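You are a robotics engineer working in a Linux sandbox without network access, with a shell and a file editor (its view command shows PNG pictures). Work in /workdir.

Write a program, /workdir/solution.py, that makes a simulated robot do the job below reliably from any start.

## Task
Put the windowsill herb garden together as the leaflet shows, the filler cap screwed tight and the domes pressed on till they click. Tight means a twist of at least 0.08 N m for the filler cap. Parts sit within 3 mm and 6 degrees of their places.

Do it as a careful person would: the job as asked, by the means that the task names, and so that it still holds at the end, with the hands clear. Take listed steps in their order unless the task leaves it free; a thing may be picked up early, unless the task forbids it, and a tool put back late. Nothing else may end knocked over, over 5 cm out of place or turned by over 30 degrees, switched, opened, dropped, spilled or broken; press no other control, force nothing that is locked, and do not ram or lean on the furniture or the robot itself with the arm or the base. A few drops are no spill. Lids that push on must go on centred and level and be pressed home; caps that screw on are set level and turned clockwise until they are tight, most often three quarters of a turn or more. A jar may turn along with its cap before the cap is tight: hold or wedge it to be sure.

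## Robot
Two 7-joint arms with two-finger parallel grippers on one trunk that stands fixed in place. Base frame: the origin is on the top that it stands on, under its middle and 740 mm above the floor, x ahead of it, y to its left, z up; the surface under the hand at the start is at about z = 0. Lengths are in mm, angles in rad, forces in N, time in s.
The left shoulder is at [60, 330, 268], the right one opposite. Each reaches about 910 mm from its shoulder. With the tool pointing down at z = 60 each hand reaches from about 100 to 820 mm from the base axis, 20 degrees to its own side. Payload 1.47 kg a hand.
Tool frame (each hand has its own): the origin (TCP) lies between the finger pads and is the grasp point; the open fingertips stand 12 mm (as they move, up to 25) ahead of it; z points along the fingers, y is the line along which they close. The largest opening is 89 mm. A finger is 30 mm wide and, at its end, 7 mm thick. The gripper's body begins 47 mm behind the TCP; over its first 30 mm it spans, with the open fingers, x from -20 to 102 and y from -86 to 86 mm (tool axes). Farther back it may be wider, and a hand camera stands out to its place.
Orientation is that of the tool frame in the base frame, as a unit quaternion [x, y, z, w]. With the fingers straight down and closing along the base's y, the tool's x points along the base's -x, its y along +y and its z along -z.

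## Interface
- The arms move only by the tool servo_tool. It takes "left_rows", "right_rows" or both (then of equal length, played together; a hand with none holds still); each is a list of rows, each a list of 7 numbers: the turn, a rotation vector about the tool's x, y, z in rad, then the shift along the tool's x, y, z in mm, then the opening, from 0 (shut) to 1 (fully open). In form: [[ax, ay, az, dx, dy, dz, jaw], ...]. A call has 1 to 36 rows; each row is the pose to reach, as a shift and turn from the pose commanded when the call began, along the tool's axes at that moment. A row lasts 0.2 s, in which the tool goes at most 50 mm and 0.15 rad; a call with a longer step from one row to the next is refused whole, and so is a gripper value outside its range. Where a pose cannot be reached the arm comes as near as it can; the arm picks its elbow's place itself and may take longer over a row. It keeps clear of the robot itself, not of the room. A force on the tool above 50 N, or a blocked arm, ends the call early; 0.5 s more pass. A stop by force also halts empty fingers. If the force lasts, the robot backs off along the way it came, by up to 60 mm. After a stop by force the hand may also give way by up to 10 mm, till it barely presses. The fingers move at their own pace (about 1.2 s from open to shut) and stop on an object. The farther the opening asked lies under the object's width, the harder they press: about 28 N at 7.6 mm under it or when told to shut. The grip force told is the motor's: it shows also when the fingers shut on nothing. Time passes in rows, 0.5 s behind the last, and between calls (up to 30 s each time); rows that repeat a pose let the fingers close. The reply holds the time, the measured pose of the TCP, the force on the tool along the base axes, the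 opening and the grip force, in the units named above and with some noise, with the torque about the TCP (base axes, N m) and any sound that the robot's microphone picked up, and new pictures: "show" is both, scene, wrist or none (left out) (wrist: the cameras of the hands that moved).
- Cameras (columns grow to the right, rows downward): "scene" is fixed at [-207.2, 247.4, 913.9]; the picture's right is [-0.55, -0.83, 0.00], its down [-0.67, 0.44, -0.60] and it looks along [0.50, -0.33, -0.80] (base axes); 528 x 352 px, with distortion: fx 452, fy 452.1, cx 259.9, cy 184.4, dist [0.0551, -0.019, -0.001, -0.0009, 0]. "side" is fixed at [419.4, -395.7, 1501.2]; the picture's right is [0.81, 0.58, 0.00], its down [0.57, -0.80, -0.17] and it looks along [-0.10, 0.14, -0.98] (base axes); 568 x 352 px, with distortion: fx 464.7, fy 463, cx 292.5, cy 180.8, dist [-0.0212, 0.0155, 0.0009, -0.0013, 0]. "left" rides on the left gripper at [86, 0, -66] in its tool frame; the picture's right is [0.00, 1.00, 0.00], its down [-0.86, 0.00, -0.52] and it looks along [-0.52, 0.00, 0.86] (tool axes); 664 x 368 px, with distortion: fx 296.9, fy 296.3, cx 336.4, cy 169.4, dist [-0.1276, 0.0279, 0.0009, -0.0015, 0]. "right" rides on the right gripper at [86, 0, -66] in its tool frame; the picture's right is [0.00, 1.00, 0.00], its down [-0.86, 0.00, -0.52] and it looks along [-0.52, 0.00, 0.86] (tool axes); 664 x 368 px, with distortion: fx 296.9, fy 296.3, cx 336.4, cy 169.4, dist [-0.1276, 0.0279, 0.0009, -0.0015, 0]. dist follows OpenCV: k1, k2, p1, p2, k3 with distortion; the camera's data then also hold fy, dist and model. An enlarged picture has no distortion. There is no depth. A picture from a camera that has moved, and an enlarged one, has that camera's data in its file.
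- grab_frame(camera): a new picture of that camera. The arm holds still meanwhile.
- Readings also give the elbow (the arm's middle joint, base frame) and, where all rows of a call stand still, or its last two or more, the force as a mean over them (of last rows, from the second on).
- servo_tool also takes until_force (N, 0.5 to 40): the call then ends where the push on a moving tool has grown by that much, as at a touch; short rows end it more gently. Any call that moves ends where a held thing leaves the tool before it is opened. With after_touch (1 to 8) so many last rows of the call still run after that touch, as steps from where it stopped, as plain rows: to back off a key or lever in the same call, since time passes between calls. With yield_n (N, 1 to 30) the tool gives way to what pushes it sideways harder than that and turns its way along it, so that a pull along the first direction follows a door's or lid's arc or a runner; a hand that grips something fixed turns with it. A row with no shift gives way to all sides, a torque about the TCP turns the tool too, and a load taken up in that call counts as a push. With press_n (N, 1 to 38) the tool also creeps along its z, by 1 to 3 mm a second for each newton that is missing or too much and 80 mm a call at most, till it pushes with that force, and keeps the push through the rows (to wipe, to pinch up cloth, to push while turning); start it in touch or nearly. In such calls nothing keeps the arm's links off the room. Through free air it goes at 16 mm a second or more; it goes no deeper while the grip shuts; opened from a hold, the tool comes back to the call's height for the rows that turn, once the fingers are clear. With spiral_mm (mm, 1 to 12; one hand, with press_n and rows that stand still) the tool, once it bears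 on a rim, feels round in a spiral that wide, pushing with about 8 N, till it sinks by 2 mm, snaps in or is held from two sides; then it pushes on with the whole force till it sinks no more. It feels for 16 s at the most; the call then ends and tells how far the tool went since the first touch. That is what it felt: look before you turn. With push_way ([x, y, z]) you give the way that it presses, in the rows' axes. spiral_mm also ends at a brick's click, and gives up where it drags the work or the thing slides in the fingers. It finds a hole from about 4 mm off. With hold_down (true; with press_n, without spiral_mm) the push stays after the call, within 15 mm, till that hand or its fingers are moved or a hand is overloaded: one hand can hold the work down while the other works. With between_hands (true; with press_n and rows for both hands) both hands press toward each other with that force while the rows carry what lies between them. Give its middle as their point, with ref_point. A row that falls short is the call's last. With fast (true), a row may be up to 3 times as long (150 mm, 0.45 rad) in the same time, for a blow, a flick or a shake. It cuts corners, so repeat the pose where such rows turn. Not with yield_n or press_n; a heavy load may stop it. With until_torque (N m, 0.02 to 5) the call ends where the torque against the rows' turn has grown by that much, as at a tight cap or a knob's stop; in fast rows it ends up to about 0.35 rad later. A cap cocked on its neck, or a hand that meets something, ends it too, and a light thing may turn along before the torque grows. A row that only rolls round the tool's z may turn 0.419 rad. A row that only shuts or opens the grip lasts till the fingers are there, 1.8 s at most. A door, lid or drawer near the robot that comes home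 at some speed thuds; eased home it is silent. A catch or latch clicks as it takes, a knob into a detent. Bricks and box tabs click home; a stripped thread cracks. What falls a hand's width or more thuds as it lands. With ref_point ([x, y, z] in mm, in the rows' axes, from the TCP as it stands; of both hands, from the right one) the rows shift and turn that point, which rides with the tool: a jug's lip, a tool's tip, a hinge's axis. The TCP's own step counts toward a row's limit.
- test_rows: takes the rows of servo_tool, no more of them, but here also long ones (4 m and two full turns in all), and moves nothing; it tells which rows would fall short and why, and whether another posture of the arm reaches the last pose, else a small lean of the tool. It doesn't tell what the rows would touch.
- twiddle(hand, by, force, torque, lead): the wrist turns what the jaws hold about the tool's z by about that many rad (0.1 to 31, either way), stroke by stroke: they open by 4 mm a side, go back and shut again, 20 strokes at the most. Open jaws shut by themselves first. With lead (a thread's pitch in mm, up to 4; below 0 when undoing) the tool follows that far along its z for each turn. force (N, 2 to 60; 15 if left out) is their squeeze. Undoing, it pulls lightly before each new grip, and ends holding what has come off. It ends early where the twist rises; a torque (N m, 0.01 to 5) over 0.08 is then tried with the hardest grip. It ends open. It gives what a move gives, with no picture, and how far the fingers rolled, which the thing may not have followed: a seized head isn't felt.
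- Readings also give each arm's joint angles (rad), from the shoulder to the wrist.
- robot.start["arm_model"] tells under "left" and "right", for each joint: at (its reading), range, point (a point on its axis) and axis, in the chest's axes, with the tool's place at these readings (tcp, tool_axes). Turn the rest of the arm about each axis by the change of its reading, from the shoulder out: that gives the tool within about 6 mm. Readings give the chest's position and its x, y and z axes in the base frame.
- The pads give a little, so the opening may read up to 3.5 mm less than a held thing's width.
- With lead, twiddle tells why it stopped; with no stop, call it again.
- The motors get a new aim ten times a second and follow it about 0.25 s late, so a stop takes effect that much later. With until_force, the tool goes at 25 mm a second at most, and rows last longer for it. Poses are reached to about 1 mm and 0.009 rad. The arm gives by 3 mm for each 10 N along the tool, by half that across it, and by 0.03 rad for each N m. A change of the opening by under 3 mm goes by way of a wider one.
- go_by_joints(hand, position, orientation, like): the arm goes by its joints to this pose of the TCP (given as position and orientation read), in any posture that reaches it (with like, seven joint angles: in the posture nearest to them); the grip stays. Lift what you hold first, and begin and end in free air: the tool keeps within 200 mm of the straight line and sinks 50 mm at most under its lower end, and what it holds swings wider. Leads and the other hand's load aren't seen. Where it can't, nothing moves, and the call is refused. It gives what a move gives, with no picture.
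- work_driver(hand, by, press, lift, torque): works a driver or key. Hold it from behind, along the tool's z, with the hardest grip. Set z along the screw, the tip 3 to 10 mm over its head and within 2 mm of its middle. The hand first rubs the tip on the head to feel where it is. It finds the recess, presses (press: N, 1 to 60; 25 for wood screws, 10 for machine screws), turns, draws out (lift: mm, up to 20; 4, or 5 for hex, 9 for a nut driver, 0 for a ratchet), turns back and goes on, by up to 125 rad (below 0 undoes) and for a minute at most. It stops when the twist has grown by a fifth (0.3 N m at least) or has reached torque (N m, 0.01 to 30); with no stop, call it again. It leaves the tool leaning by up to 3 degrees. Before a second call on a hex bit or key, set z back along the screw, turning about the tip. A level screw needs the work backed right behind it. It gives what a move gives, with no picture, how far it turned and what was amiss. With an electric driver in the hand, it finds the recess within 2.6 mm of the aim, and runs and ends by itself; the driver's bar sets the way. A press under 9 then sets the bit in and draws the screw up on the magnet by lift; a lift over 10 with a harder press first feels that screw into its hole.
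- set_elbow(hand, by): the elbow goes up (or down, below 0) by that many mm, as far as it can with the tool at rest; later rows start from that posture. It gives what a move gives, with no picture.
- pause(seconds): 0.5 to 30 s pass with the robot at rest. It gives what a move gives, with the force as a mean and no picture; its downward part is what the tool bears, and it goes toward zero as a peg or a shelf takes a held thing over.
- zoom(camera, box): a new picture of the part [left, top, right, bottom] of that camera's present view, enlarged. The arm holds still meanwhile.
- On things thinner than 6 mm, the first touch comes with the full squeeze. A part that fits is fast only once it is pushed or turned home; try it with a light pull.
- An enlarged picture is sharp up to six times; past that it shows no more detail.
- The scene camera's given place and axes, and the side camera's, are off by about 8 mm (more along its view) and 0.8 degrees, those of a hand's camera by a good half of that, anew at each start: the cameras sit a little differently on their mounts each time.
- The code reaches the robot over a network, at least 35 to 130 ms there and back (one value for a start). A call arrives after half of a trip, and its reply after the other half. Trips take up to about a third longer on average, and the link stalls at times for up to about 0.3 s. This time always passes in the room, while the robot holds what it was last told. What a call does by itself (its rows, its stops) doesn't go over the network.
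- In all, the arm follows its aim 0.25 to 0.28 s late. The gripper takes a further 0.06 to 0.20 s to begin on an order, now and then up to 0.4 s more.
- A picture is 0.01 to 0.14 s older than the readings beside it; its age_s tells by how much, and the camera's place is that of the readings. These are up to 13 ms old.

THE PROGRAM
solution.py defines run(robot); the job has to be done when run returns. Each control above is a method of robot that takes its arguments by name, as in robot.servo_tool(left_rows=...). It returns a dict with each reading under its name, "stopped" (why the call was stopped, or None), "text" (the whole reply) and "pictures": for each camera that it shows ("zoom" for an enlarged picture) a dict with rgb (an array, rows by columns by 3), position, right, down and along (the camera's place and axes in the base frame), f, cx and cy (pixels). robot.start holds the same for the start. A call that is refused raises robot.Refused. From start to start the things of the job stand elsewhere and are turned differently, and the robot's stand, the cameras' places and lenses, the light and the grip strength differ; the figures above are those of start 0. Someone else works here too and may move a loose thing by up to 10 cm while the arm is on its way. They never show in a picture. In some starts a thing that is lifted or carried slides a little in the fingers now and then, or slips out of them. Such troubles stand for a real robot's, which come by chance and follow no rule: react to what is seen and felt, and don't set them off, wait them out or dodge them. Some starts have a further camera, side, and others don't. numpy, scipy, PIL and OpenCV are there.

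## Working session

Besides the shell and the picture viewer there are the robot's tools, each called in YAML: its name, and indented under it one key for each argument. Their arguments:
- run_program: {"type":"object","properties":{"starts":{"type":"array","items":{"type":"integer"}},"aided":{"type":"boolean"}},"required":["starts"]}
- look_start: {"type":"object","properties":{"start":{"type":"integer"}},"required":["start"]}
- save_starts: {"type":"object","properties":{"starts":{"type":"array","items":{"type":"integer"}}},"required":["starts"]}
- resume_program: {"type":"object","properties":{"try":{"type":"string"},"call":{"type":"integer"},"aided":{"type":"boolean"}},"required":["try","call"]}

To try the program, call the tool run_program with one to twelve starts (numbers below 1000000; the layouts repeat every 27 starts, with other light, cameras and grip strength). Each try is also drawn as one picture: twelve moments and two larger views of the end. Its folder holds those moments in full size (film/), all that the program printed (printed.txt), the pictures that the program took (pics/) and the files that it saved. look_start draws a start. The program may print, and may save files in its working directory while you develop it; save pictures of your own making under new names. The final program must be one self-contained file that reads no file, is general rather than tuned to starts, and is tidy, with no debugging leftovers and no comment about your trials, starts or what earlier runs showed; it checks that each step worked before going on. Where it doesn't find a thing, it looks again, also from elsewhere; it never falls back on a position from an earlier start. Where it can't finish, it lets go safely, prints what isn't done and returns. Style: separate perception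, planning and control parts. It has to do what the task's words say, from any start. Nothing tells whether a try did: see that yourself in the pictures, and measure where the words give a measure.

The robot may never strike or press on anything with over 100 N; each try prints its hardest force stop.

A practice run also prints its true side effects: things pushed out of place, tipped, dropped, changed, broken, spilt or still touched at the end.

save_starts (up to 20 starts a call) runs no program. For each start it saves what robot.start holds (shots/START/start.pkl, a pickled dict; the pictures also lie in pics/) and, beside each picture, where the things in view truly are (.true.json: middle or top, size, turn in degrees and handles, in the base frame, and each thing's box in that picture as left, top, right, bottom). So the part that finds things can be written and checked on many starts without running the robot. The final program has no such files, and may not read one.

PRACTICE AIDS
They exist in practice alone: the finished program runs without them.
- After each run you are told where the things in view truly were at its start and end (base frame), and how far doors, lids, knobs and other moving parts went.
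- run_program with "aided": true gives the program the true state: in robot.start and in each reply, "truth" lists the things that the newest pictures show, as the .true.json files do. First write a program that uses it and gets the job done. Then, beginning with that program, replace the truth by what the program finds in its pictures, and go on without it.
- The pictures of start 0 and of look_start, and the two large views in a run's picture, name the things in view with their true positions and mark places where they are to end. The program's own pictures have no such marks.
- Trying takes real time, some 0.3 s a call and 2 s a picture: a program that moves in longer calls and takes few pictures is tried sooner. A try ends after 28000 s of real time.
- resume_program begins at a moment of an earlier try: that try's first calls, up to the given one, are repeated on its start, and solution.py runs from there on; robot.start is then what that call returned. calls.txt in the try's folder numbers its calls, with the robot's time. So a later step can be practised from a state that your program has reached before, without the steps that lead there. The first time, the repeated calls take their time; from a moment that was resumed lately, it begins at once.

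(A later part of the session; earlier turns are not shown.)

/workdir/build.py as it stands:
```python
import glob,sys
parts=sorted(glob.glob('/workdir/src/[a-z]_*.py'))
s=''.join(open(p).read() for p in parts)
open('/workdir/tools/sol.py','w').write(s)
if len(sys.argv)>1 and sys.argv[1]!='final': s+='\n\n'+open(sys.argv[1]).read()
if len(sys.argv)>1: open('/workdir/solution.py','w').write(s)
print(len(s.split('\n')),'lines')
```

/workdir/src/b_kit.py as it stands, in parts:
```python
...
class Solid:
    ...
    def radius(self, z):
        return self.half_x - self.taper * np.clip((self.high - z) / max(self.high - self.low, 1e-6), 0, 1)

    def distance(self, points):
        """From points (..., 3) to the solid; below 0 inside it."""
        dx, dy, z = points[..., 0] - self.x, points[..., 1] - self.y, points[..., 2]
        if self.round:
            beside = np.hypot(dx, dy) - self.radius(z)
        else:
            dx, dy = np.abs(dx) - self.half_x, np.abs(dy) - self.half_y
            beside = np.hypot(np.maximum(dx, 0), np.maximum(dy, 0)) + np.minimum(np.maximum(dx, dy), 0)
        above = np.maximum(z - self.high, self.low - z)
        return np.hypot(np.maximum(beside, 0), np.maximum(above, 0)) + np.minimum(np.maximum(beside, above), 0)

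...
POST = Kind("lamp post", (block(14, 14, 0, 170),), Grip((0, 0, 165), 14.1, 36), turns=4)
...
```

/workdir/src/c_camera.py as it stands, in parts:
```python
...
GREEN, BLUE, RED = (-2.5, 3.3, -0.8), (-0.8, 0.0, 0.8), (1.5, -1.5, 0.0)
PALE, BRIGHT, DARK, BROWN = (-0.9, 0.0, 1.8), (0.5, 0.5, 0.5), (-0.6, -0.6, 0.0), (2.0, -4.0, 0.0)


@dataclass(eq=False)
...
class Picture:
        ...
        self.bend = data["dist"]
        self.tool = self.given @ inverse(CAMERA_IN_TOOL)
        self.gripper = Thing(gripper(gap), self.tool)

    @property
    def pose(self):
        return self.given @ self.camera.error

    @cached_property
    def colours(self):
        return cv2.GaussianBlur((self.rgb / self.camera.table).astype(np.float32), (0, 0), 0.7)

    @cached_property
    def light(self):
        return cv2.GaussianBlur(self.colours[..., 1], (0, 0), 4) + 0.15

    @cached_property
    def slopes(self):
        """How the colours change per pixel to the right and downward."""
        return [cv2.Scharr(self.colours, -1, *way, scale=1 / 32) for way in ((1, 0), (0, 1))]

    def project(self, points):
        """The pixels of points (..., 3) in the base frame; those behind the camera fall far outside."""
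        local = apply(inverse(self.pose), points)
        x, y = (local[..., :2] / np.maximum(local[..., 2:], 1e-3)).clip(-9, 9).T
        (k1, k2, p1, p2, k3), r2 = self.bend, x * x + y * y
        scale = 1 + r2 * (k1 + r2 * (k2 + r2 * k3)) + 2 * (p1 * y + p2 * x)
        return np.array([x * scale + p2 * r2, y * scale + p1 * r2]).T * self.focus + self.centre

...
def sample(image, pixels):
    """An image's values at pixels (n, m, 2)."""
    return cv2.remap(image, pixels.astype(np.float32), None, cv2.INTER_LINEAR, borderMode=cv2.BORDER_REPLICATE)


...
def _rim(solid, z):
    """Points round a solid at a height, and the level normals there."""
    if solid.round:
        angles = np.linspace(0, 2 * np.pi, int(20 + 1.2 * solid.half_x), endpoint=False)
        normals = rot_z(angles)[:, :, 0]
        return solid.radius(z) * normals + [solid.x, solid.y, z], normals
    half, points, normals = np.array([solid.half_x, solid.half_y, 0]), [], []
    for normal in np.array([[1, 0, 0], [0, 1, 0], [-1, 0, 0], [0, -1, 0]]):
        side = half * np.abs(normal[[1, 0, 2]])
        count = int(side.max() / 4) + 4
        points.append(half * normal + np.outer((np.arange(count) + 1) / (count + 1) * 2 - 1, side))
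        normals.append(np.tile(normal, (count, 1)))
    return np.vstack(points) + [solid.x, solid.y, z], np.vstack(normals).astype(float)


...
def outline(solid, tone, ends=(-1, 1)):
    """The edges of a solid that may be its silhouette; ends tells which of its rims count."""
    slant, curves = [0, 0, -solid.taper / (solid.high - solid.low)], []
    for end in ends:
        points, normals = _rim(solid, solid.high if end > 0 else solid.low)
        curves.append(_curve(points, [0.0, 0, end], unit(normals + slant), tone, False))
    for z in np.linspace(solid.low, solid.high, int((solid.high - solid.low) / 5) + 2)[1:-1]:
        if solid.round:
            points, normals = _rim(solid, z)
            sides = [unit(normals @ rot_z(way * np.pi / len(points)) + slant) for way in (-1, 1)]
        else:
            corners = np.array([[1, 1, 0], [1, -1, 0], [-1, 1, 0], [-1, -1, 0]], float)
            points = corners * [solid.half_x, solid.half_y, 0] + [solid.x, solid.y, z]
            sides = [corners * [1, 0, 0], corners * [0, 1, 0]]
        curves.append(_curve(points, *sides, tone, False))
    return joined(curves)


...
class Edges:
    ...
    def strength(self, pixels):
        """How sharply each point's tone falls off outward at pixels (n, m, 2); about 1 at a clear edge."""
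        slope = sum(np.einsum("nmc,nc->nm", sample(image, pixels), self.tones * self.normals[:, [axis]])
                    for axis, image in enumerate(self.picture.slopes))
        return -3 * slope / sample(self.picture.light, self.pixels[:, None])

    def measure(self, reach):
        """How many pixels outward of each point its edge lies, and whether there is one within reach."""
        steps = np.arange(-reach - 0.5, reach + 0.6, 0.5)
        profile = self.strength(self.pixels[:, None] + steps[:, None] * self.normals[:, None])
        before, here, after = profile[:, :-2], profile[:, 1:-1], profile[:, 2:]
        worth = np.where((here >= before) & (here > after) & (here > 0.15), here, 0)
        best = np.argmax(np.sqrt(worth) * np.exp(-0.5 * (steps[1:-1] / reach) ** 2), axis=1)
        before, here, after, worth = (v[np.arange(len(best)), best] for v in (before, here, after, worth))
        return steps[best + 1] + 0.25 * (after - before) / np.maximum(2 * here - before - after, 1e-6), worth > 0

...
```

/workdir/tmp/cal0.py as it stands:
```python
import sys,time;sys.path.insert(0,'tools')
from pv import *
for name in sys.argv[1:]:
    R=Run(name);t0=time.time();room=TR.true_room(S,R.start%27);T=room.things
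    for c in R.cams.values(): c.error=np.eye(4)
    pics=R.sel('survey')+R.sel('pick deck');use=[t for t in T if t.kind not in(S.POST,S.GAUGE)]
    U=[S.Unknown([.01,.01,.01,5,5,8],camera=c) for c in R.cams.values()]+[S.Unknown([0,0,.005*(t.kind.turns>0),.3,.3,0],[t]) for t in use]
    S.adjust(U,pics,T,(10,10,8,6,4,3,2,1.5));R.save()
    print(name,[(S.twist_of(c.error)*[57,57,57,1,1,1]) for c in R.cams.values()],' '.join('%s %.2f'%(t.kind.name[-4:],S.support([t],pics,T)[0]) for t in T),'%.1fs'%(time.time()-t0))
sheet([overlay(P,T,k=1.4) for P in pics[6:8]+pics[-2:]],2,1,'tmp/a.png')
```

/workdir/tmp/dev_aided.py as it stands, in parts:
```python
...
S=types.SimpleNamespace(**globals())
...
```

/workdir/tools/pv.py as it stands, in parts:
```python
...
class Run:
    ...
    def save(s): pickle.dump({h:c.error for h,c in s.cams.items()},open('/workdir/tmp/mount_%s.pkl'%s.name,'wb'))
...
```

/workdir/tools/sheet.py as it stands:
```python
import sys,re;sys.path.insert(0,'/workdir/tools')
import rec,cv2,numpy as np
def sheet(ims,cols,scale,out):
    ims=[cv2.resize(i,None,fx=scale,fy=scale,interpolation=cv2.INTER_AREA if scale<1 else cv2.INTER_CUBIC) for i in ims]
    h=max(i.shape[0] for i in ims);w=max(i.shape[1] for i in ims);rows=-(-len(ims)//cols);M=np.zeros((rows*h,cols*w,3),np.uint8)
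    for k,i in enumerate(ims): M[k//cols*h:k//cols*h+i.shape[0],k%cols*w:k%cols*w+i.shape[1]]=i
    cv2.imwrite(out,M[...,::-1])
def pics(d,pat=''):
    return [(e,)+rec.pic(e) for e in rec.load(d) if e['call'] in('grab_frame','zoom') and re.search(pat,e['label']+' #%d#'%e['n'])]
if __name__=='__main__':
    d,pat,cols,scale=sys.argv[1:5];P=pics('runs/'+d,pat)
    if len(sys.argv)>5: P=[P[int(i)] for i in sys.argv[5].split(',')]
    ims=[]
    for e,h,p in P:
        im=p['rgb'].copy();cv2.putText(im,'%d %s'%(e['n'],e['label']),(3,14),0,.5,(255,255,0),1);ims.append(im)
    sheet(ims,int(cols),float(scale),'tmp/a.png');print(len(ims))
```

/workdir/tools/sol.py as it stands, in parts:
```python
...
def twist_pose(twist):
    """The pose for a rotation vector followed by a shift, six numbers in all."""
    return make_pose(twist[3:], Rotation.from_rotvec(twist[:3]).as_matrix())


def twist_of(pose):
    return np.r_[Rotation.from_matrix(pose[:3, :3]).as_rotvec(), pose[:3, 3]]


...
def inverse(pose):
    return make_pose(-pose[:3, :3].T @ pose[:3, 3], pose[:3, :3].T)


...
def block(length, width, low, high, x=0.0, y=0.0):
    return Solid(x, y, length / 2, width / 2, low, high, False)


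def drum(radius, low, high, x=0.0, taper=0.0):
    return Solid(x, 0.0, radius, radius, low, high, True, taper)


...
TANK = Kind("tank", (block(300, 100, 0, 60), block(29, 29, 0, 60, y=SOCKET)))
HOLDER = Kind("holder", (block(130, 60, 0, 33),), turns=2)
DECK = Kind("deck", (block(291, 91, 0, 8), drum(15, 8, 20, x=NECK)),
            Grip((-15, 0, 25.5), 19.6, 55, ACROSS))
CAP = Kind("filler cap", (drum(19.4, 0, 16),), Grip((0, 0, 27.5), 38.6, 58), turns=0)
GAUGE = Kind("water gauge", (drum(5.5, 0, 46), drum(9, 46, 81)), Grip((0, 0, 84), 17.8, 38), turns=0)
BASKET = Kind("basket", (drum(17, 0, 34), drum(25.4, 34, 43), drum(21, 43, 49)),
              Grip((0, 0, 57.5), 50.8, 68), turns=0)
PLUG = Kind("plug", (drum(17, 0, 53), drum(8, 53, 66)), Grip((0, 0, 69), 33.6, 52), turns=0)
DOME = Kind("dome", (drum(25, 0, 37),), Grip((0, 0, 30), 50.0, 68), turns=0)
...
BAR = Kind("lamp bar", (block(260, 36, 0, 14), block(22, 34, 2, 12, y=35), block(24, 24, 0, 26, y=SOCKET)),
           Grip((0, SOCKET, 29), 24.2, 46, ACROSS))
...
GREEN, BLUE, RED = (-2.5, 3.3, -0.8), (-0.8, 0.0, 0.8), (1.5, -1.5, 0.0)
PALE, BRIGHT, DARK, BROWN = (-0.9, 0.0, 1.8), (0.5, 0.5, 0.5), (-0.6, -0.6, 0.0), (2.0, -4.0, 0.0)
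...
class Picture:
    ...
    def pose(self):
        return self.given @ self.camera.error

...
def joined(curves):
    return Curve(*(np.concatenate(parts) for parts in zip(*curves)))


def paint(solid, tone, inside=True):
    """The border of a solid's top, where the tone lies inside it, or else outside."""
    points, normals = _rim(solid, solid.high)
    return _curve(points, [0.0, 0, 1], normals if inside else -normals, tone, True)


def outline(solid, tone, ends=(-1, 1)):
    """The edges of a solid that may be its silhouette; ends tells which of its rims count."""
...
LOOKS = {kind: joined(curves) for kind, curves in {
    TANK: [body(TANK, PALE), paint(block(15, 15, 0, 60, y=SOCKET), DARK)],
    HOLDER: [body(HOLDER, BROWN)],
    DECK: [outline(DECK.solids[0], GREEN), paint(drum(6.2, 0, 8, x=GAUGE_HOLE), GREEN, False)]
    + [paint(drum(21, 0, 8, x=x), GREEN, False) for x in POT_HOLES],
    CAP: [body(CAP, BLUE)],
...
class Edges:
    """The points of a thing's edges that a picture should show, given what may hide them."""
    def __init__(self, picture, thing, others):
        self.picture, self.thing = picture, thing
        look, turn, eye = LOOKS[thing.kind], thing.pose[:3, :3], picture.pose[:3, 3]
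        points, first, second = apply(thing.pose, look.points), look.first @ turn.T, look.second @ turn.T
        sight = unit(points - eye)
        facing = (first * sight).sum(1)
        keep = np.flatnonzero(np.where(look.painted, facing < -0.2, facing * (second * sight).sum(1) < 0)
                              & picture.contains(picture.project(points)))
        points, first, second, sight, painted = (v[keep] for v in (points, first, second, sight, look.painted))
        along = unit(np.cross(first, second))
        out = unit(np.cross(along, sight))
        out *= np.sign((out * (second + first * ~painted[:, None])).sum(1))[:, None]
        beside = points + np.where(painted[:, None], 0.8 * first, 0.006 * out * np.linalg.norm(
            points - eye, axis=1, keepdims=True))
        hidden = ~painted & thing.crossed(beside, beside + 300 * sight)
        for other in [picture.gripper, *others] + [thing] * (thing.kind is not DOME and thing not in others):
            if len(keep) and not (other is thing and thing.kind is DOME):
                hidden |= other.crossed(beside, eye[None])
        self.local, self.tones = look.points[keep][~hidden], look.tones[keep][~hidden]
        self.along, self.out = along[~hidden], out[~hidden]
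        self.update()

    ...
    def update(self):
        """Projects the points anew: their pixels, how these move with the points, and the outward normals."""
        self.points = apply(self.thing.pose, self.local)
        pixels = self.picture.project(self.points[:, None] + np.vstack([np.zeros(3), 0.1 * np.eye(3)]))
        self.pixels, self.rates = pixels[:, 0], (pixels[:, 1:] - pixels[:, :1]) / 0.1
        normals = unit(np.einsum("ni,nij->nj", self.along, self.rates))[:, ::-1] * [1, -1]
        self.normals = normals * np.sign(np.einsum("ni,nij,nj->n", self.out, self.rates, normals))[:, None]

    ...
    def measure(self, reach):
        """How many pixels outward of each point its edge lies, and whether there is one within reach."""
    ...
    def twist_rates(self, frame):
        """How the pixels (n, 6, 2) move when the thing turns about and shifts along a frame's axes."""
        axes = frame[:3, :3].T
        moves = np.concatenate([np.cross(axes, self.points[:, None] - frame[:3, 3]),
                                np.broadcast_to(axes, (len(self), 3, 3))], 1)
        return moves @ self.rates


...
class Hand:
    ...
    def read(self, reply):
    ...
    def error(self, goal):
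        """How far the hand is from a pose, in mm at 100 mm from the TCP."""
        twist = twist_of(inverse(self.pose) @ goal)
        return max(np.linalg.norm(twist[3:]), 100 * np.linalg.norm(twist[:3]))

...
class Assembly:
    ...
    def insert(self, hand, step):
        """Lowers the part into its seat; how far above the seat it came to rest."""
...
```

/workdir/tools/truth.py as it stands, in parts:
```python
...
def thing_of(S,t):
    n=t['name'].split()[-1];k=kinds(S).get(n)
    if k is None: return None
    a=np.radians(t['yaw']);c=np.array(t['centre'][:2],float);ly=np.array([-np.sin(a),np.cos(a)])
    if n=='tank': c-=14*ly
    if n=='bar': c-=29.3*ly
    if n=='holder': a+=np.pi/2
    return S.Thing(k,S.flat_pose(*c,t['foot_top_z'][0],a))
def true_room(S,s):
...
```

View /workdir/tmp/a.png

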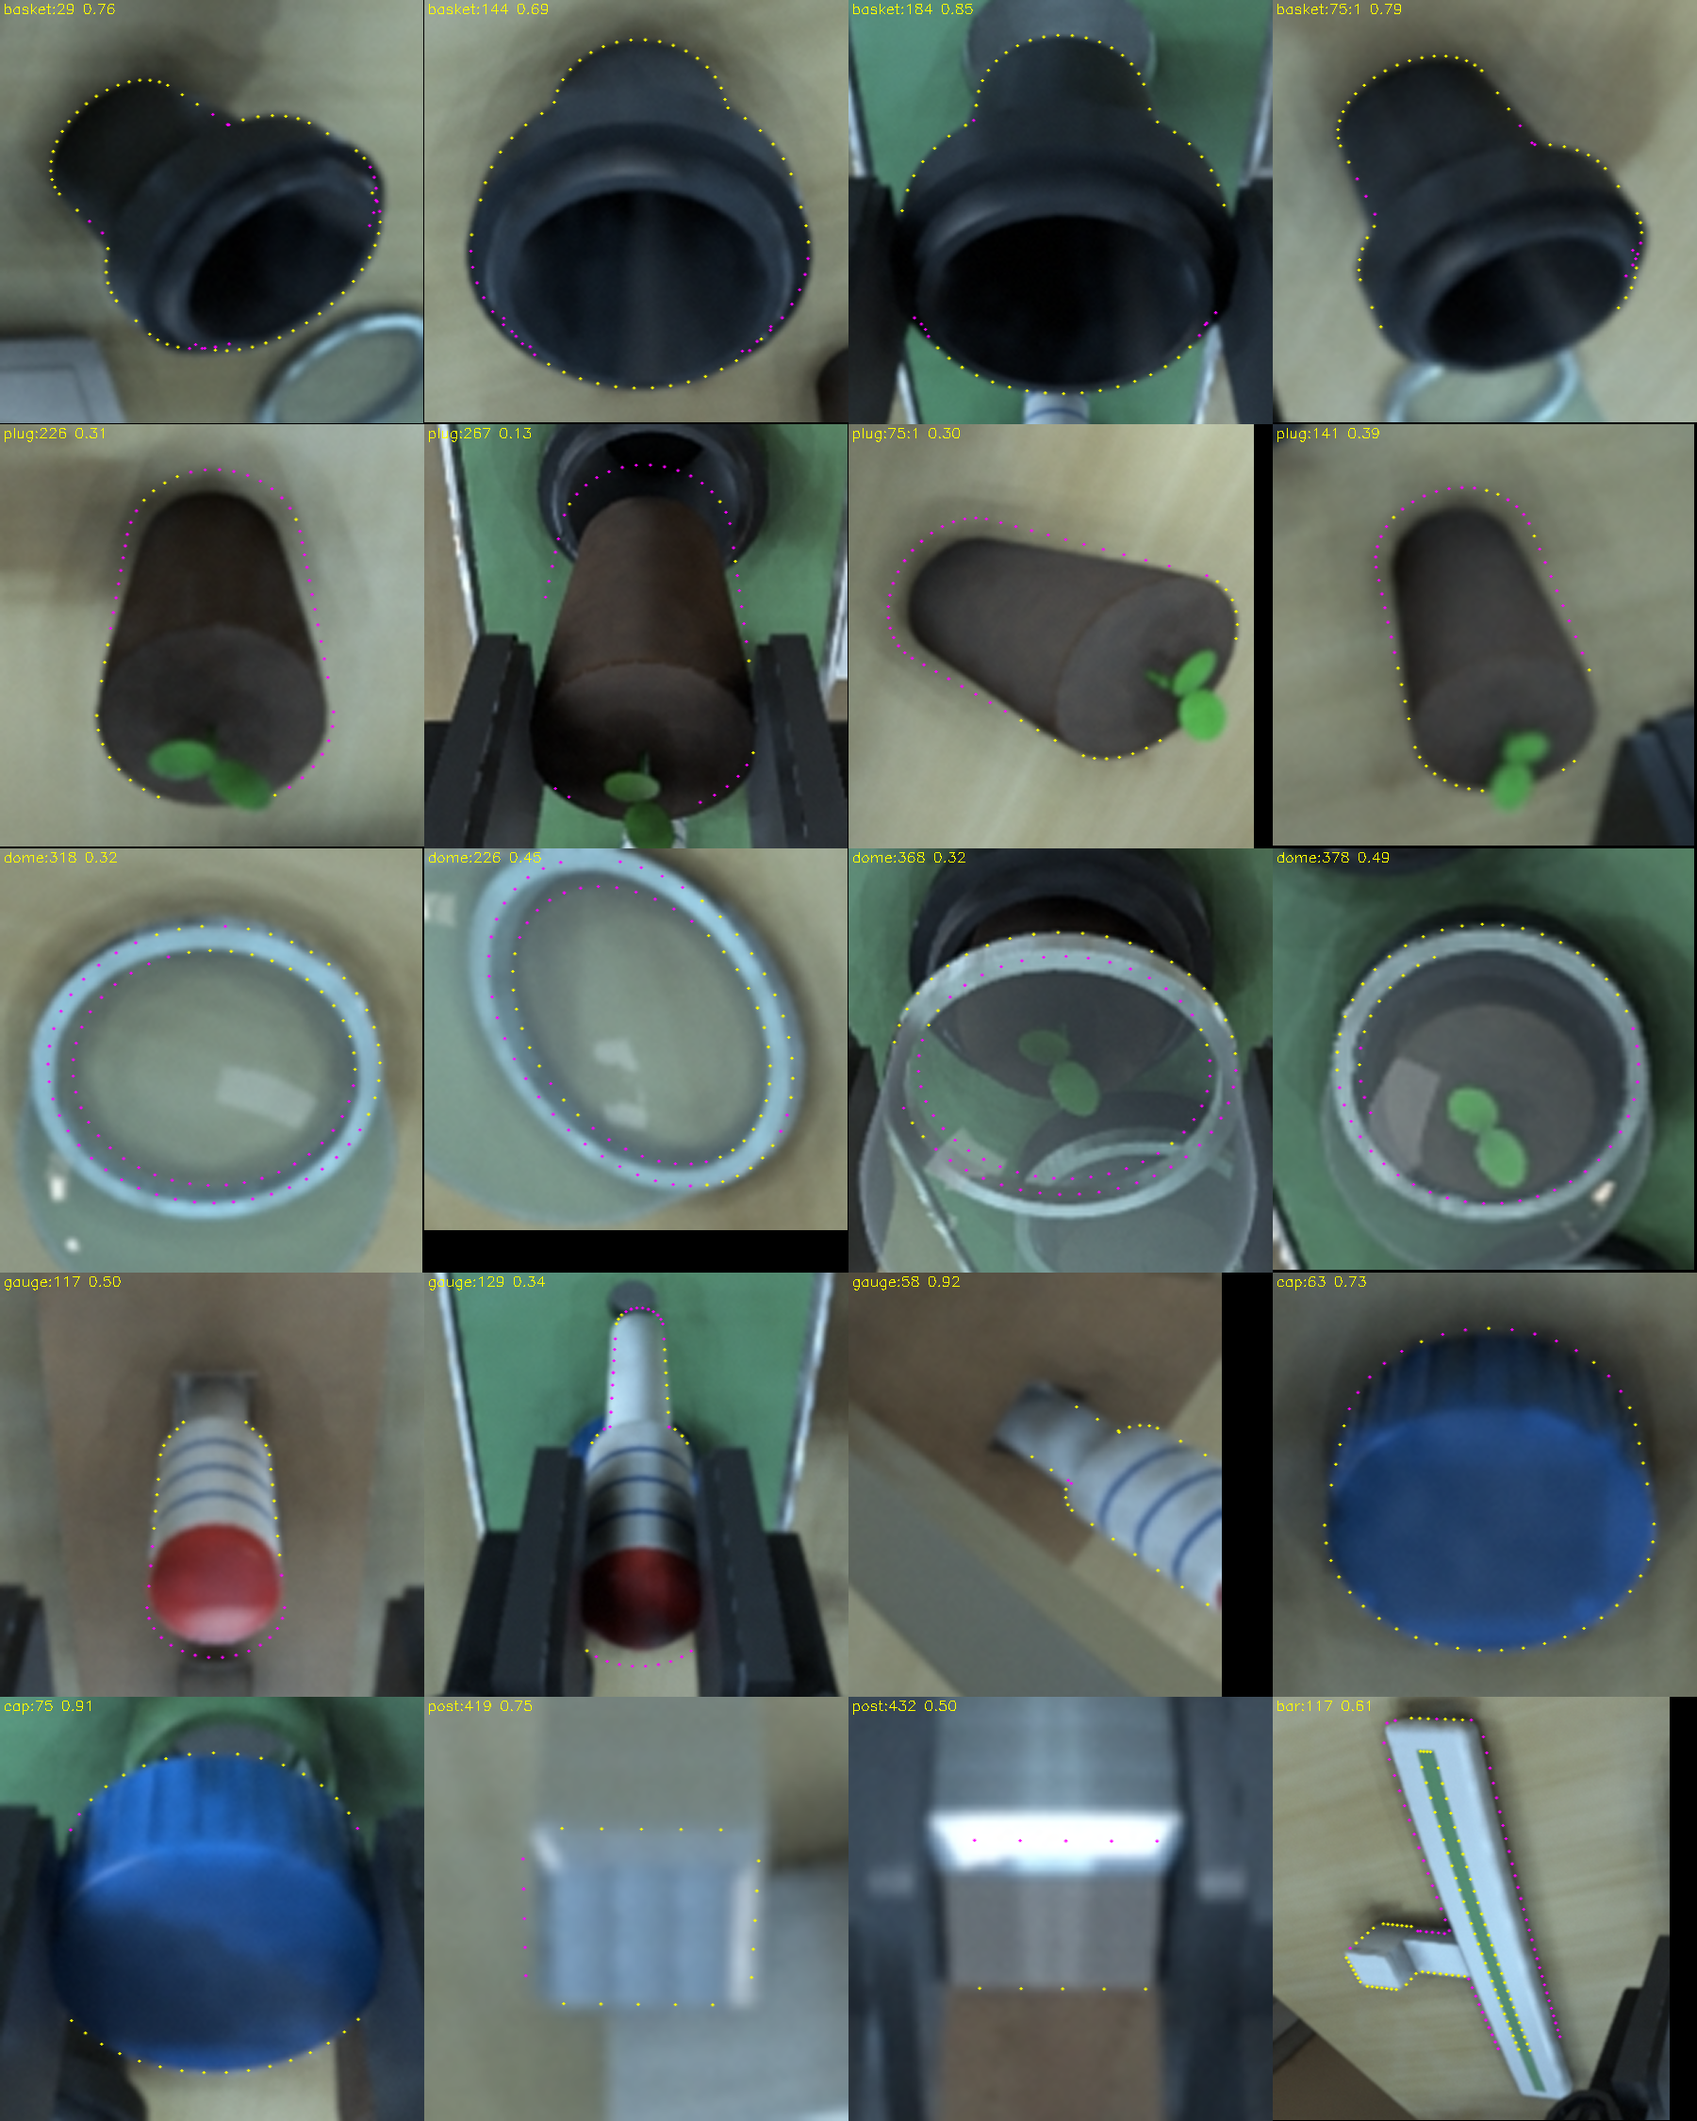

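```bash
cd /workdir && python3 - <<'E'
def sub(f,a,b):
    s=open(f).read();assert s.count(a)==1,(f,a,s.count(a));open(f,'w').write(s.replace(a,b))
sub('src/c_camera.py','''        self.local, self.tones = look.points[keep][~hidden], look.tones[keep][~hidden]
''','''        self.index = keep[~hidden]
        self.local, self.tones = look.points[self.index], look.tones[self.index]
''')
E
python3 build.py; cat > tmp/dims.py <<'E'
import sys,time;sys.path.insert(0,'tools')
from pv import *
from sol import *
def cone(r0,r1,lo,hi): return drum(r1,lo,hi,taper=r1-r0)
M={
TANK:(dict(L=300,W=100,H=60,L0=300,W0=100,sw=29,sd=29,sy=64,sh=60,hole=15,hy=64),lambda p:[outline(block(p.L,p.W,0,p.H),PALE,(1,)),outline(block(p.L0,p.W0,0,1),PALE,(-1,)),outline(block(p.sw,p.sd,0,p.sh,y=p.sy),PALE),paint(block(p.hole,p.hole,0,p.sh,y=p.hy),DARK)]),
HOLDER:(dict(L=130,W=60,H=33),lambda p:[outline(block(p.L,p.W,0,p.H),BROWN)]),
DECK:(dict(L=291,W=91,H=8,g=6.2,gx=62,r=21,x1=16,x2=-46,x3=-108),lambda p:[paint(block(p.L,p.W,0,p.H),GREEN),paint(drum(p.g,0,p.H,x=p.gx),GREEN,False)]+[paint(drum(p.r,0,p.H,x=x),GREEN,False) for x in(p.x1,p.x2,p.x3)]),
CAP:(dict(r=19.4,lo=0,hi=16),lambda p:[outline(drum(p.r,p.lo,p.hi),BLUE)]),
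GAUGE:(dict(rs=5.3,lo=1,rh=9,z1=46,z2=73,z3=76,z4=80,rt=6),lambda p:[outline(drum(p.rs,p.lo,p.z1),PALE,(-1,)),outline(drum(p.rh,p.z1,p.z2),PALE,(-1,)),outline(drum(p.rh,p.z2,p.z3),RED,(1,)),outline(cone(p.rh,p.rt,p.z3,p.z4),RED,(1,))]),
BASKET:(dict(r0=16.5,r1=20,rf=25.4,z1=34,z2=43,rl=21,z3=49),lambda p:[outline(cone(p.r0,p.r1,0,p.z1),DARK,(-1,)),outline(drum(p.rf,p.z1,p.z2),DARK),outline(drum(p.rl,p.z2,p.z3),DARK,(1,))]),
PLUG:(dict(r0=13,r1=16.8,h=53),lambda p:[outline(cone(p.r0,p.r1,0,p.h),DARK)]),
DOME:(dict(ro=25,zo=4,ri=22,zi=4),lambda p:[paint(drum(p.ro,0,p.zo),PALE),paint(drum(p.ri,0,p.zi),PALE,False)]),
BAR:(dict(L=260,W=31,H=14,lo=1,sl=240,sw=7.6,sh=14,aw=22,a0=2,a1=12,c=24,cy=64,ch=26),lambda p:[outline(block(p.L,p.W,p.lo,p.H),PALE),paint(block(p.sl,p.sw,0,p.sh),GREEN),outline(block(p.aw,36,p.a0,p.a1,y=34),PALE),outline(block(p.c,p.c,0,p.ch,y=p.cy),PALE)])}
import types
def look(k,v): return joined(M[k][1](types.SimpleNamespace(**v)))
object.__setattr__(PLUG,'solids',(cone(13,16.8,0,53),drum(8,58,66)))
object.__setattr__(BASKET,'solids',(cone(16.5,20,0,34),)+BASKET.solids[1:])
object.__setattr__(BAR,'solids',(block(260,31,0,14),block(22,36,2,12,y=34),BAR.solids[2]))
object.__setattr__(GAUGE,'solids',(drum(5.3,0,46),drum(9,46,76),cone(9,6,76,80)))
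V={k:dict(M[k][0]) for k in M}
Rs=[Run(n) for n in sys.argv[1:]]
for R in Rs:
    R.inst={};room=TR.true_room(S,R.start%27)
    for P in R.P:
        if not P.truth or 'setback' in P.label: continue
        P.T=[]
        for t in P.truth:
            x=TR.thing_of(S,t)
            if x is None: continue
            held=np.linalg.norm(np.array(t['centre'])-P.tool[:3,3])<90 and P.label.startswith('put_in') and x.pose[2,3]>60 and abs(P.gap-(x.kind.grip.width if x.kind.grip else 0))<4
            key=(t['name'],*t['centre'],P.n if held else 0);x,pl,_=R.inst.setdefault(key,(x,[],x.pose.copy()));P.T.append(x)
            if x.kind in M and t['tilt']<=1 and (x.kind is not PLUG or x.pose[2,3]<5 or held): pl.append(P)
for it in range(4):
    for k in M: LOOKS[k]=look(k,V[k])
    reach=(5,3) if it==0 else (2.5,2);rows={k:[] for k in M}
    for R in Rs:
        E=[]
        for x,pl,p0 in R.inst.values():
            if not pl: continue
            x.pose=p0.copy();es=[e for e in(Edges(P,x,P.T) for P in pl) if len(e)>8]
            if not es: continue
            sp=np.array([1e-6,1e-6,.005 if x.kind.turns else 1e-6,.3,.3,.3*(x.pose[2,3]>6)+1e-6])
            for rr in reach:
                J=[];o=[]
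                for e in es: e.update();a,f=e.measure(rr);J.append(np.einsum('nij,nj->ni',e.twist_rates(x.pose),e.normals)[f]*sp);o.append(a[f])
                J=np.vstack(J);o=np.concatenate(o);w=1/(1+o**2)/(1+len(o)/40);d=np.linalg.solve(J.T*w@J+np.eye(6),J.T*w@o-twist_of(inverse(p0)@x.pose)/sp)*sp;x.pose=x.pose@twist_pose(d)
            E+=es
        for c in R.cams.values():
            J=[];o=[]
            for e in E:
                if e.picture.camera is c: e.update();a,f=e.measure(reach[0]);J.append(-np.einsum('nij,nj->ni',e.twist_rates(e.picture.pose),e.normals)[f]);o.append(a[f])
            J=np.vstack(J);o=np.concatenate(o);d=np.zeros(6)
            for _ in range(4): w=1/(1+((o-J@d)/.7)**2);d=np.linalg.solve(J.T*w@J,J.T*w@o)
            c.error=c.error@twist_pose(d)
        R.save()
        for e in E: e.update();rows[e.thing.kind].append((e,*e.measure(reach[1])))
    for k in M:
        base=LOOKS[k].points;D=[]
        for n in V[k]:
            l=look(k,{**V[k],n:V[k][n]+1e-4}).points;D.append((l-base)/1e-4 if l.shape==base.shape else 0*base)
        D=np.array(D);J=[];o=[];tot=0
        for e,a,f in rows[k]:
            J.append(np.einsum('pni,nij,nj->np',D[:,e.index]@e.thing.pose[:3,:3].T,e.rates,e.normals)[f]);o.append(a[f]);tot+=len(f)
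        J=np.vstack(J);o=np.concatenate(o);d=np.zeros(len(D))
        for _ in range(5): w=1/(1+((o-J@d)/.6)**2);d=np.linalg.solve(J.T*w@J+5*np.eye(len(D)),J.T*w@o)
        for n,x in zip(V[k],d): V[k][n]+=x
        if it==3: print(k.name,'found %.2f mad %.2f'%(len(o)/tot,np.median(abs(o))),{n:round(float(x),2) for n,x in V[k].items()})
for R in Rs: print(R.name,[(S.twist_of(c.error)*[57,57,57,1,1,1]) for c in R.cams.values()])
E
python3 tmp/cal0.py 011_start4 011_start7 011_start9 011_start17 | cut -c1-140; (timeout 560 python3 tmp/dims.py 011_start0 011_start2 011_start3 011_start4 > tmp/f1.txt 2>&1 & timeout 560 python3 tmp/dims.py 011_start6 011_start7 011_start9 011_start17 > tmp/f2.txt 2>&1; wait; cat tmp/f1.txt tmp/f2.txt)
```

```text
1325 lines
011_start4 [array([ 0.18,  0.32, -0.26, -2.02, -1.71, -2.05]), array([-0.13, -0.15,  0.  , -0.25, -0.96,  2.  ])] tank 0.84 deck 0.92 sket 0
011_start7 [array([-0.4 , -0.13, -0.71, -2.39, -4.94,  4.12]), array([ 0.06, -0.03,  0.36, -1.59,  4.56, -0.22])] tank 0.88 deck 0.90 sket 0
011_start9 [array([ 0.07, -0.02,  0.2 , -1.15, -0.73,  1.31]), array([ 0.24,  0.06,  0.03,  0.69,  1.34, 11.56])] tank 0.84 deck 0.88 sket 0
011_start17 [array([ 0.05, -0.15, -0.2 ,  1.64,  4.09,  3.44]), array([ 0.24, -0.26,  0.23,  4.57, -6.84,  0.24])] tank 0.96 deck 0.89 sket 
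tank found 0.94 mad 0.35 {'L': 300.23, 'W': 99.87, 'H': 60.06, 'L0': 296.69, 'W0': 98.92, 'sw': 31.74, 'sd': 28.79, 'sy': 63.67, 'sh': 59.79, 'hole': 14.66, 'hy': 64.07}
holder found 0.77 mad 0.35 {'L': 130.01, 'W': 60.07, 'H': 32.65}
deck found 0.95 mad 0.39 {'L': 291.25, 'W': 90.86, 'H': 7.79, 'g': 6.18, 'gx': 62.08, 'r': 21.07, 'x1': 16.15, 'x2': -46.1, 'x3': -108.09}
filler cap found 0.96 mad 0.31 {'r': 19.42, 'lo': 0.23, 'hi': 15.51}
water gauge found 0.87 mad 0.39 {'rs': 6.17, 'lo': 2.91, 'rh': 9.05, 'z1': 46.03, 'z2': 73.0, 'z3': 77.48, 'z4': 80.16, 'rt': 6.02}
basket found 0.93 mad 0.33 {'r0': 17.2, 'r1': 20.63, 'rf': 25.81, 'z1': 34.05, 'z2': 44.2, 'rl': 25.85, 'z3': 44.15}
plug found 0.97 mad 0.38 {'r0': 13.27, 'r1': 17.07, 'h': 52.34}
dome found 0.97 mad 0.41 {'ro': 25.99, 'zo': 4.02, 'ri': 22.23, 'zi': 4.14}
lamp bar found 0.93 mad 0.32 {'L': 258.98, 'W': 35.15, 'H': 12.43, 'lo': 3.36, 'sl': 239.94, 'sw': 7.71, 'sh': 14.22, 'aw': 24.4, 'a0': 1.34, 'a1': 11.1, 'c': 23.91, 'cy': 64.07, 'ch': 25.82}
011_start0 [array([ 0.2 ,  0.34, -0.15,  1.93,  0.76,  1.86]), array([-0.05, -0.05, -0.3 , -0.68, -1.27, 12.54])]
011_start2 [array([-0.35,  0.13, -0.16,  0.81, -4.91, -5.66]), array([-0.23,  0.14, -0.1 , -1.3 ,  1.57,  5.27])]
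011_start3 [array([-0.57, -0.61,  0.15, -2.66,  1.43,  5.78]), array([0.23, 0.39, 0.08, 1.64, 1.45, 3.74])]
011_start4 [array([-0.09,  0.21, -0.25, -1.61, -4.4 , -4.18]), array([-0.15, -0.14,  0.01, -0.46, -1.27,  1.99])]bash:  3209 Killed                     timeout 560 python3 tmp/dims.py 011_start6 011_start7 011_start9 011_start17 > tmp/f2.txt 2>&1
```

```bash
cd /workdir && free -g | head -2; python3 - <<'E'
import sys;sys.path.insert(0,'tools')
from sheet import *
ims=[]
for s in (0,2,3,6,9,17):
    P=pics('runs/011_start%d'%s,'lamp post')
    for e,h,p in P[:5]:
        ims.append(p['rgb'][20:330,262:412])
sheet(ims,10,1.3,'tmp/a.png')
E
```

```text
               total        used        free      shared  buff/cache   available
Mem:               3           0           3           0           0           3
```

View /workdir/tmp/a.png

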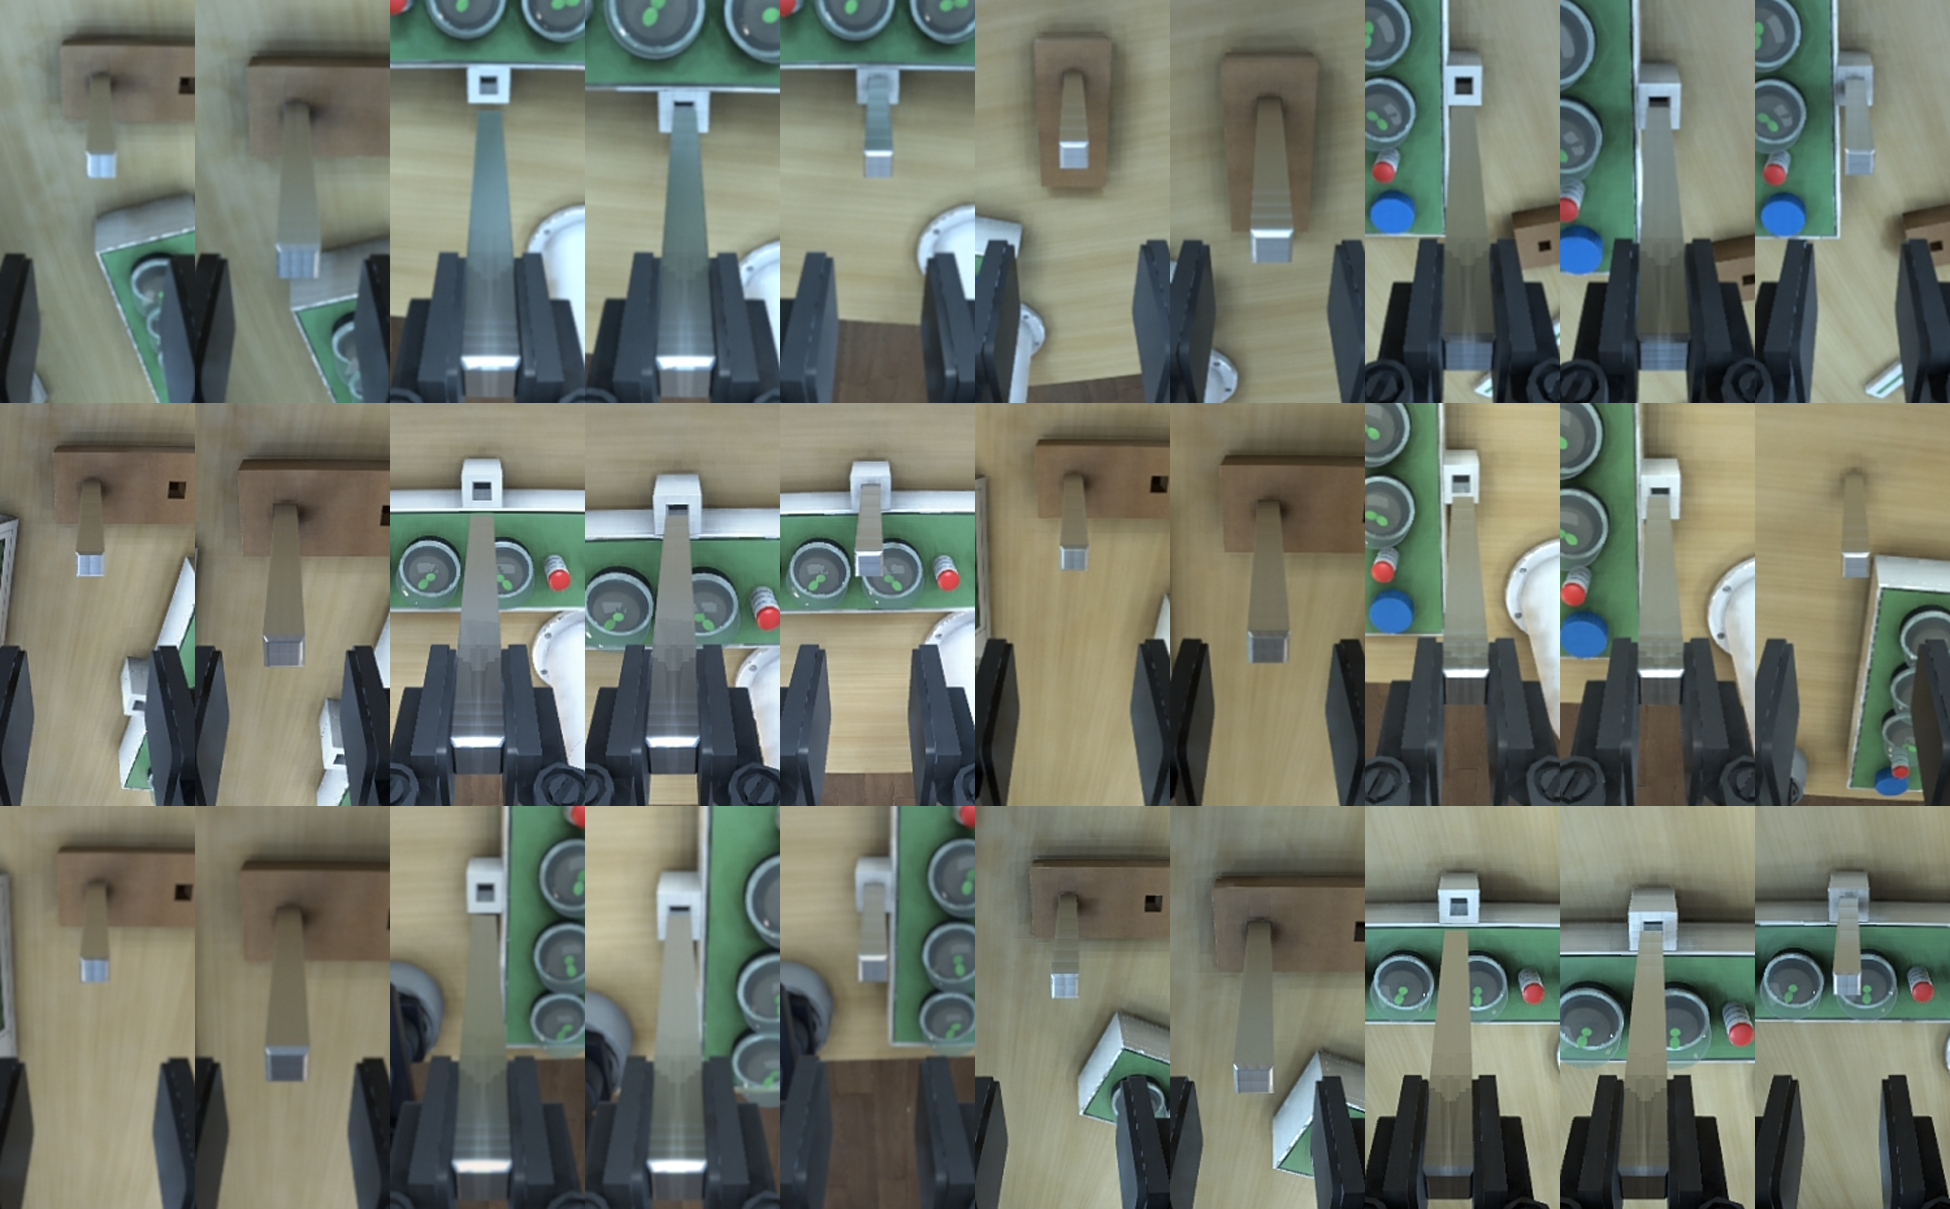

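```bash
cd /workdir && python3 - <<'E'
def sub(f,a,b):
    s=open(f).read();assert s.count(a)==1,(f,a,s.count(a));open(f,'w').write(s.replace(a,b))
f='src/c_camera.py'
sub(f,'''(2.0, -4.0, 0.0)
''','''(2.0, -4.0, 0.0)
MIRROR = (0.0, 0.0, 0.0)    # bare metal has no tone of its own: any change of colour may be its edge
''')
s=open(f).read()
i=s.index('    @cached_property\n    def light');j=s.index('    def project')
s=s[:i]+'''    @cached_property
    def light(self):
        return cv2.GaussianBlur(self.colours[..., 1], (0, 0), 4) + 0.15

'''+s[j:]
i=s.index('        slope = sum(');j=s.index('    def measure')
s=s[:i]+'''        inner, outer = (sample(self.picture.colours, pixels + way * self.normals[:, None]) for way in (-0.75, 0.75))
        fall = np.where(self.tones.any(1)[:, None], np.einsum("nmc,nc->nm", inner - outer, self.tones),
                        np.linalg.norm(inner - outer, axis=-1))
        return 2 * fall / sample(self.picture.light, self.pixels[:, None])

'''+s[j:]
# tapered blocks
s=s.replace('''    half, points, normals = np.array([solid.half_x, solid.half_y, 0]), [], []
''','''    half, points, normals = solid.halves(z), [], []
''').replace('''            points = corners * [solid.half_x, solid.half_y, 0] + [solid.x, solid.y, z]
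''','''            points = corners * solid.halves(z) + [solid.x, solid.y, z]
''')
open(f,'w').write(s)
f='src/b_kit.py'
sub(f,'''    def distance(self, points):
        """From points (..., 3) to''','''    def halves(self, z):
        return np.array([self.radius(z), self.radius(z) + self.half_y - self.half_x, 0])

    def distance(self, points):
        """From points (..., 3) to''')
s=open('tmp/dims.py').read()
i=s.index('M={');j=s.index('import types')
s=s[:i]+'''M={
TANK:(dict(L=300,W=100,H=60,L0=300,W0=100,z0=1,sw=32,sd=28,sy=64,sh=60,hole=14.7,hy=64),lambda p:[outline(block(p.L,p.W,0,p.H),PALE,(1,)),outline(block(p.L0,p.W0,p.z0,p.z0+1),PALE,(-1,)),outline(block(p.sw,p.sd,0,p.sh,y=p.sy),PALE),paint(block(p.hole,p.hole,0,p.sh,y=p.hy),DARK)]),
DECK:(dict(L=291,W=91,H=8,g=6.2,gx=62,r=21,x1=16,x2=-46,x3=-108),lambda p:[paint(block(p.L,p.W,0,p.H),GREEN),paint(drum(p.g,0,p.H,x=p.gx),GREEN,False)]+[paint(drum(p.r,0,p.H,x=x),GREEN,False) for x in(p.x1,p.x2,p.x3)]),
GAUGE:(dict(r0=4,z0=3,rs=6,rh=9,z1=46,z2=73,z3=77.5,z4=80.2,rt=6),lambda p:[outline(cone(p.r0,p.rs,0,p.z0),PALE,(-1,)),outline(drum(p.rs,p.z0,p.z1),PALE,(-1,)),outline(drum(p.rh,p.z1,p.z2),PALE,(-1,)),outline(drum(p.rh,p.z2,p.z3),RED,(1,)),outline(cone(p.rh,p.rt,p.z3,p.z4),RED,(1,))]),
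BASKET:(dict(r0=17.2,r1=20.6,rf=25.8,z1=34,z2=44,rl=21,z3=49),lambda p:[outline(cone(p.r0,p.r1,0,p.z1),DARK,(-1,)),outline(drum(p.rf,p.z1,p.z2),DARK),outline(drum(p.rl,p.z2,p.z3),DARK,(1,))]),
POST:(dict(w=14,z0=2,z1=168,wt=10.5,zt=170,wb=10.5),lambda p:[outline(block(p.w,p.w,p.z0,p.z1),MIRROR),paint(block(p.wt,p.wt,0,p.zt),MIRROR)]),
BAR:(dict(L=259,W=35.2,H=12.4,lo=3.3,sl=240,sw=7.6,sh=14,aw=24.4,a0=1.3,a1=11,c=24,cy=64,ch=26),lambda p:[outline(block(p.L,p.W,p.lo,p.H),PALE),paint(block(p.sl,p.sw,0,p.sh),GREEN),outline(block(p.aw,36,p.a0,p.a1,y=34),PALE),outline(block(p.c,p.c,0,p.ch,y=p.cy),PALE)])}
'''+s[j:]
s=s.replace("(cone(16.5,20,0,34),)+BASKET.solids[1:]","(cone(17.2,20.6,0,34),drum(25.8,34,44),drum(21,44,49))").replace('block(260,31,0,14),block(22,36,2,12,y=34)','block(259,35,2,12.5),block(24,36,1.5,11,y=34)').replace('drum(5.3,0,46),drum(9,46,76),cone(9,6,76,80)','drum(6,2,46),drum(9,46,77.5),cone(9,6,77.5,80)').replace("reach=(5,3) if it==0 else (2.5,2)","reach=(2.5,2)").replace("        R.save()\n","")
s=s.replace("V={k:","object.__setattr__(TANK,'solids',(TANK.solids[0],block(32,28,0,60,y=64)));object.__setattr__(POST,'solids',(block(14,14,2,168),))\nV={k:").replace("            c.error=c.error@twist_pose(d)\n","")
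open('tmp/dims2.py','w').write(s)
E
sed -i 's/    def halves(self, z):/    def halves(self, z):/' src/b_kit.py; python3 build.py; timeout 560 python3 tmp/dims2.py 011_start0 011_start2 011_start3 2>&1 | head -6
```

```text
1325 lines
tank found 0.95 mad 0.31 {'L': 300.31, 'W': 99.89, 'H': 59.95, 'L0': 298.52, 'W0': 100.02, 'z0': 2.0, 'sw': 31.77, 'sd': 27.98, 'sy': 64.08, 'sh': 59.8, 'hole': 14.66, 'hy': 64.08}
deck found 0.95 mad 0.40 {'L': 291.3, 'W': 90.89, 'H': 7.76, 'g': 6.19, 'gx': 62.04, 'r': 21.06, 'x1': 16.14, 'x2': -46.2, 'x3': -108.16}
water gauge found 0.87 mad 0.39 {'r0': 3.24, 'z0': 3.49, 'rs': 6.14, 'rh': 9.03, 'z1': 46.05, 'z2': 73.0, 'z3': 77.62, 'z4': 80.48, 'rt': 5.76}
basket found 0.91 mad 0.39 {'r0': 17.16, 'r1': 20.46, 'rf': 25.78, 'z1': 34.11, 'z2': 44.18, 'rl': 25.76, 'z3': 44.26}
lamp post found 0.79 mad 0.44 {'w': 14.01, 'z0': 1.95, 'z1': 167.84, 'wt': 11.46, 'zt': 170.25, 'wb': 10.5}
lamp bar found 0.95 mad 0.31 {'L': 259.08, 'W': 35.29, 'H': 12.38, 'lo': 3.44, 'sl': 239.87, 'sw': 7.69, 'sh': 14.27, 'aw': 24.45, 'a0': 1.11, 'a1': 11.13, 'c': 23.91, 'cy': 64.12, 'ch': 25.78}
```

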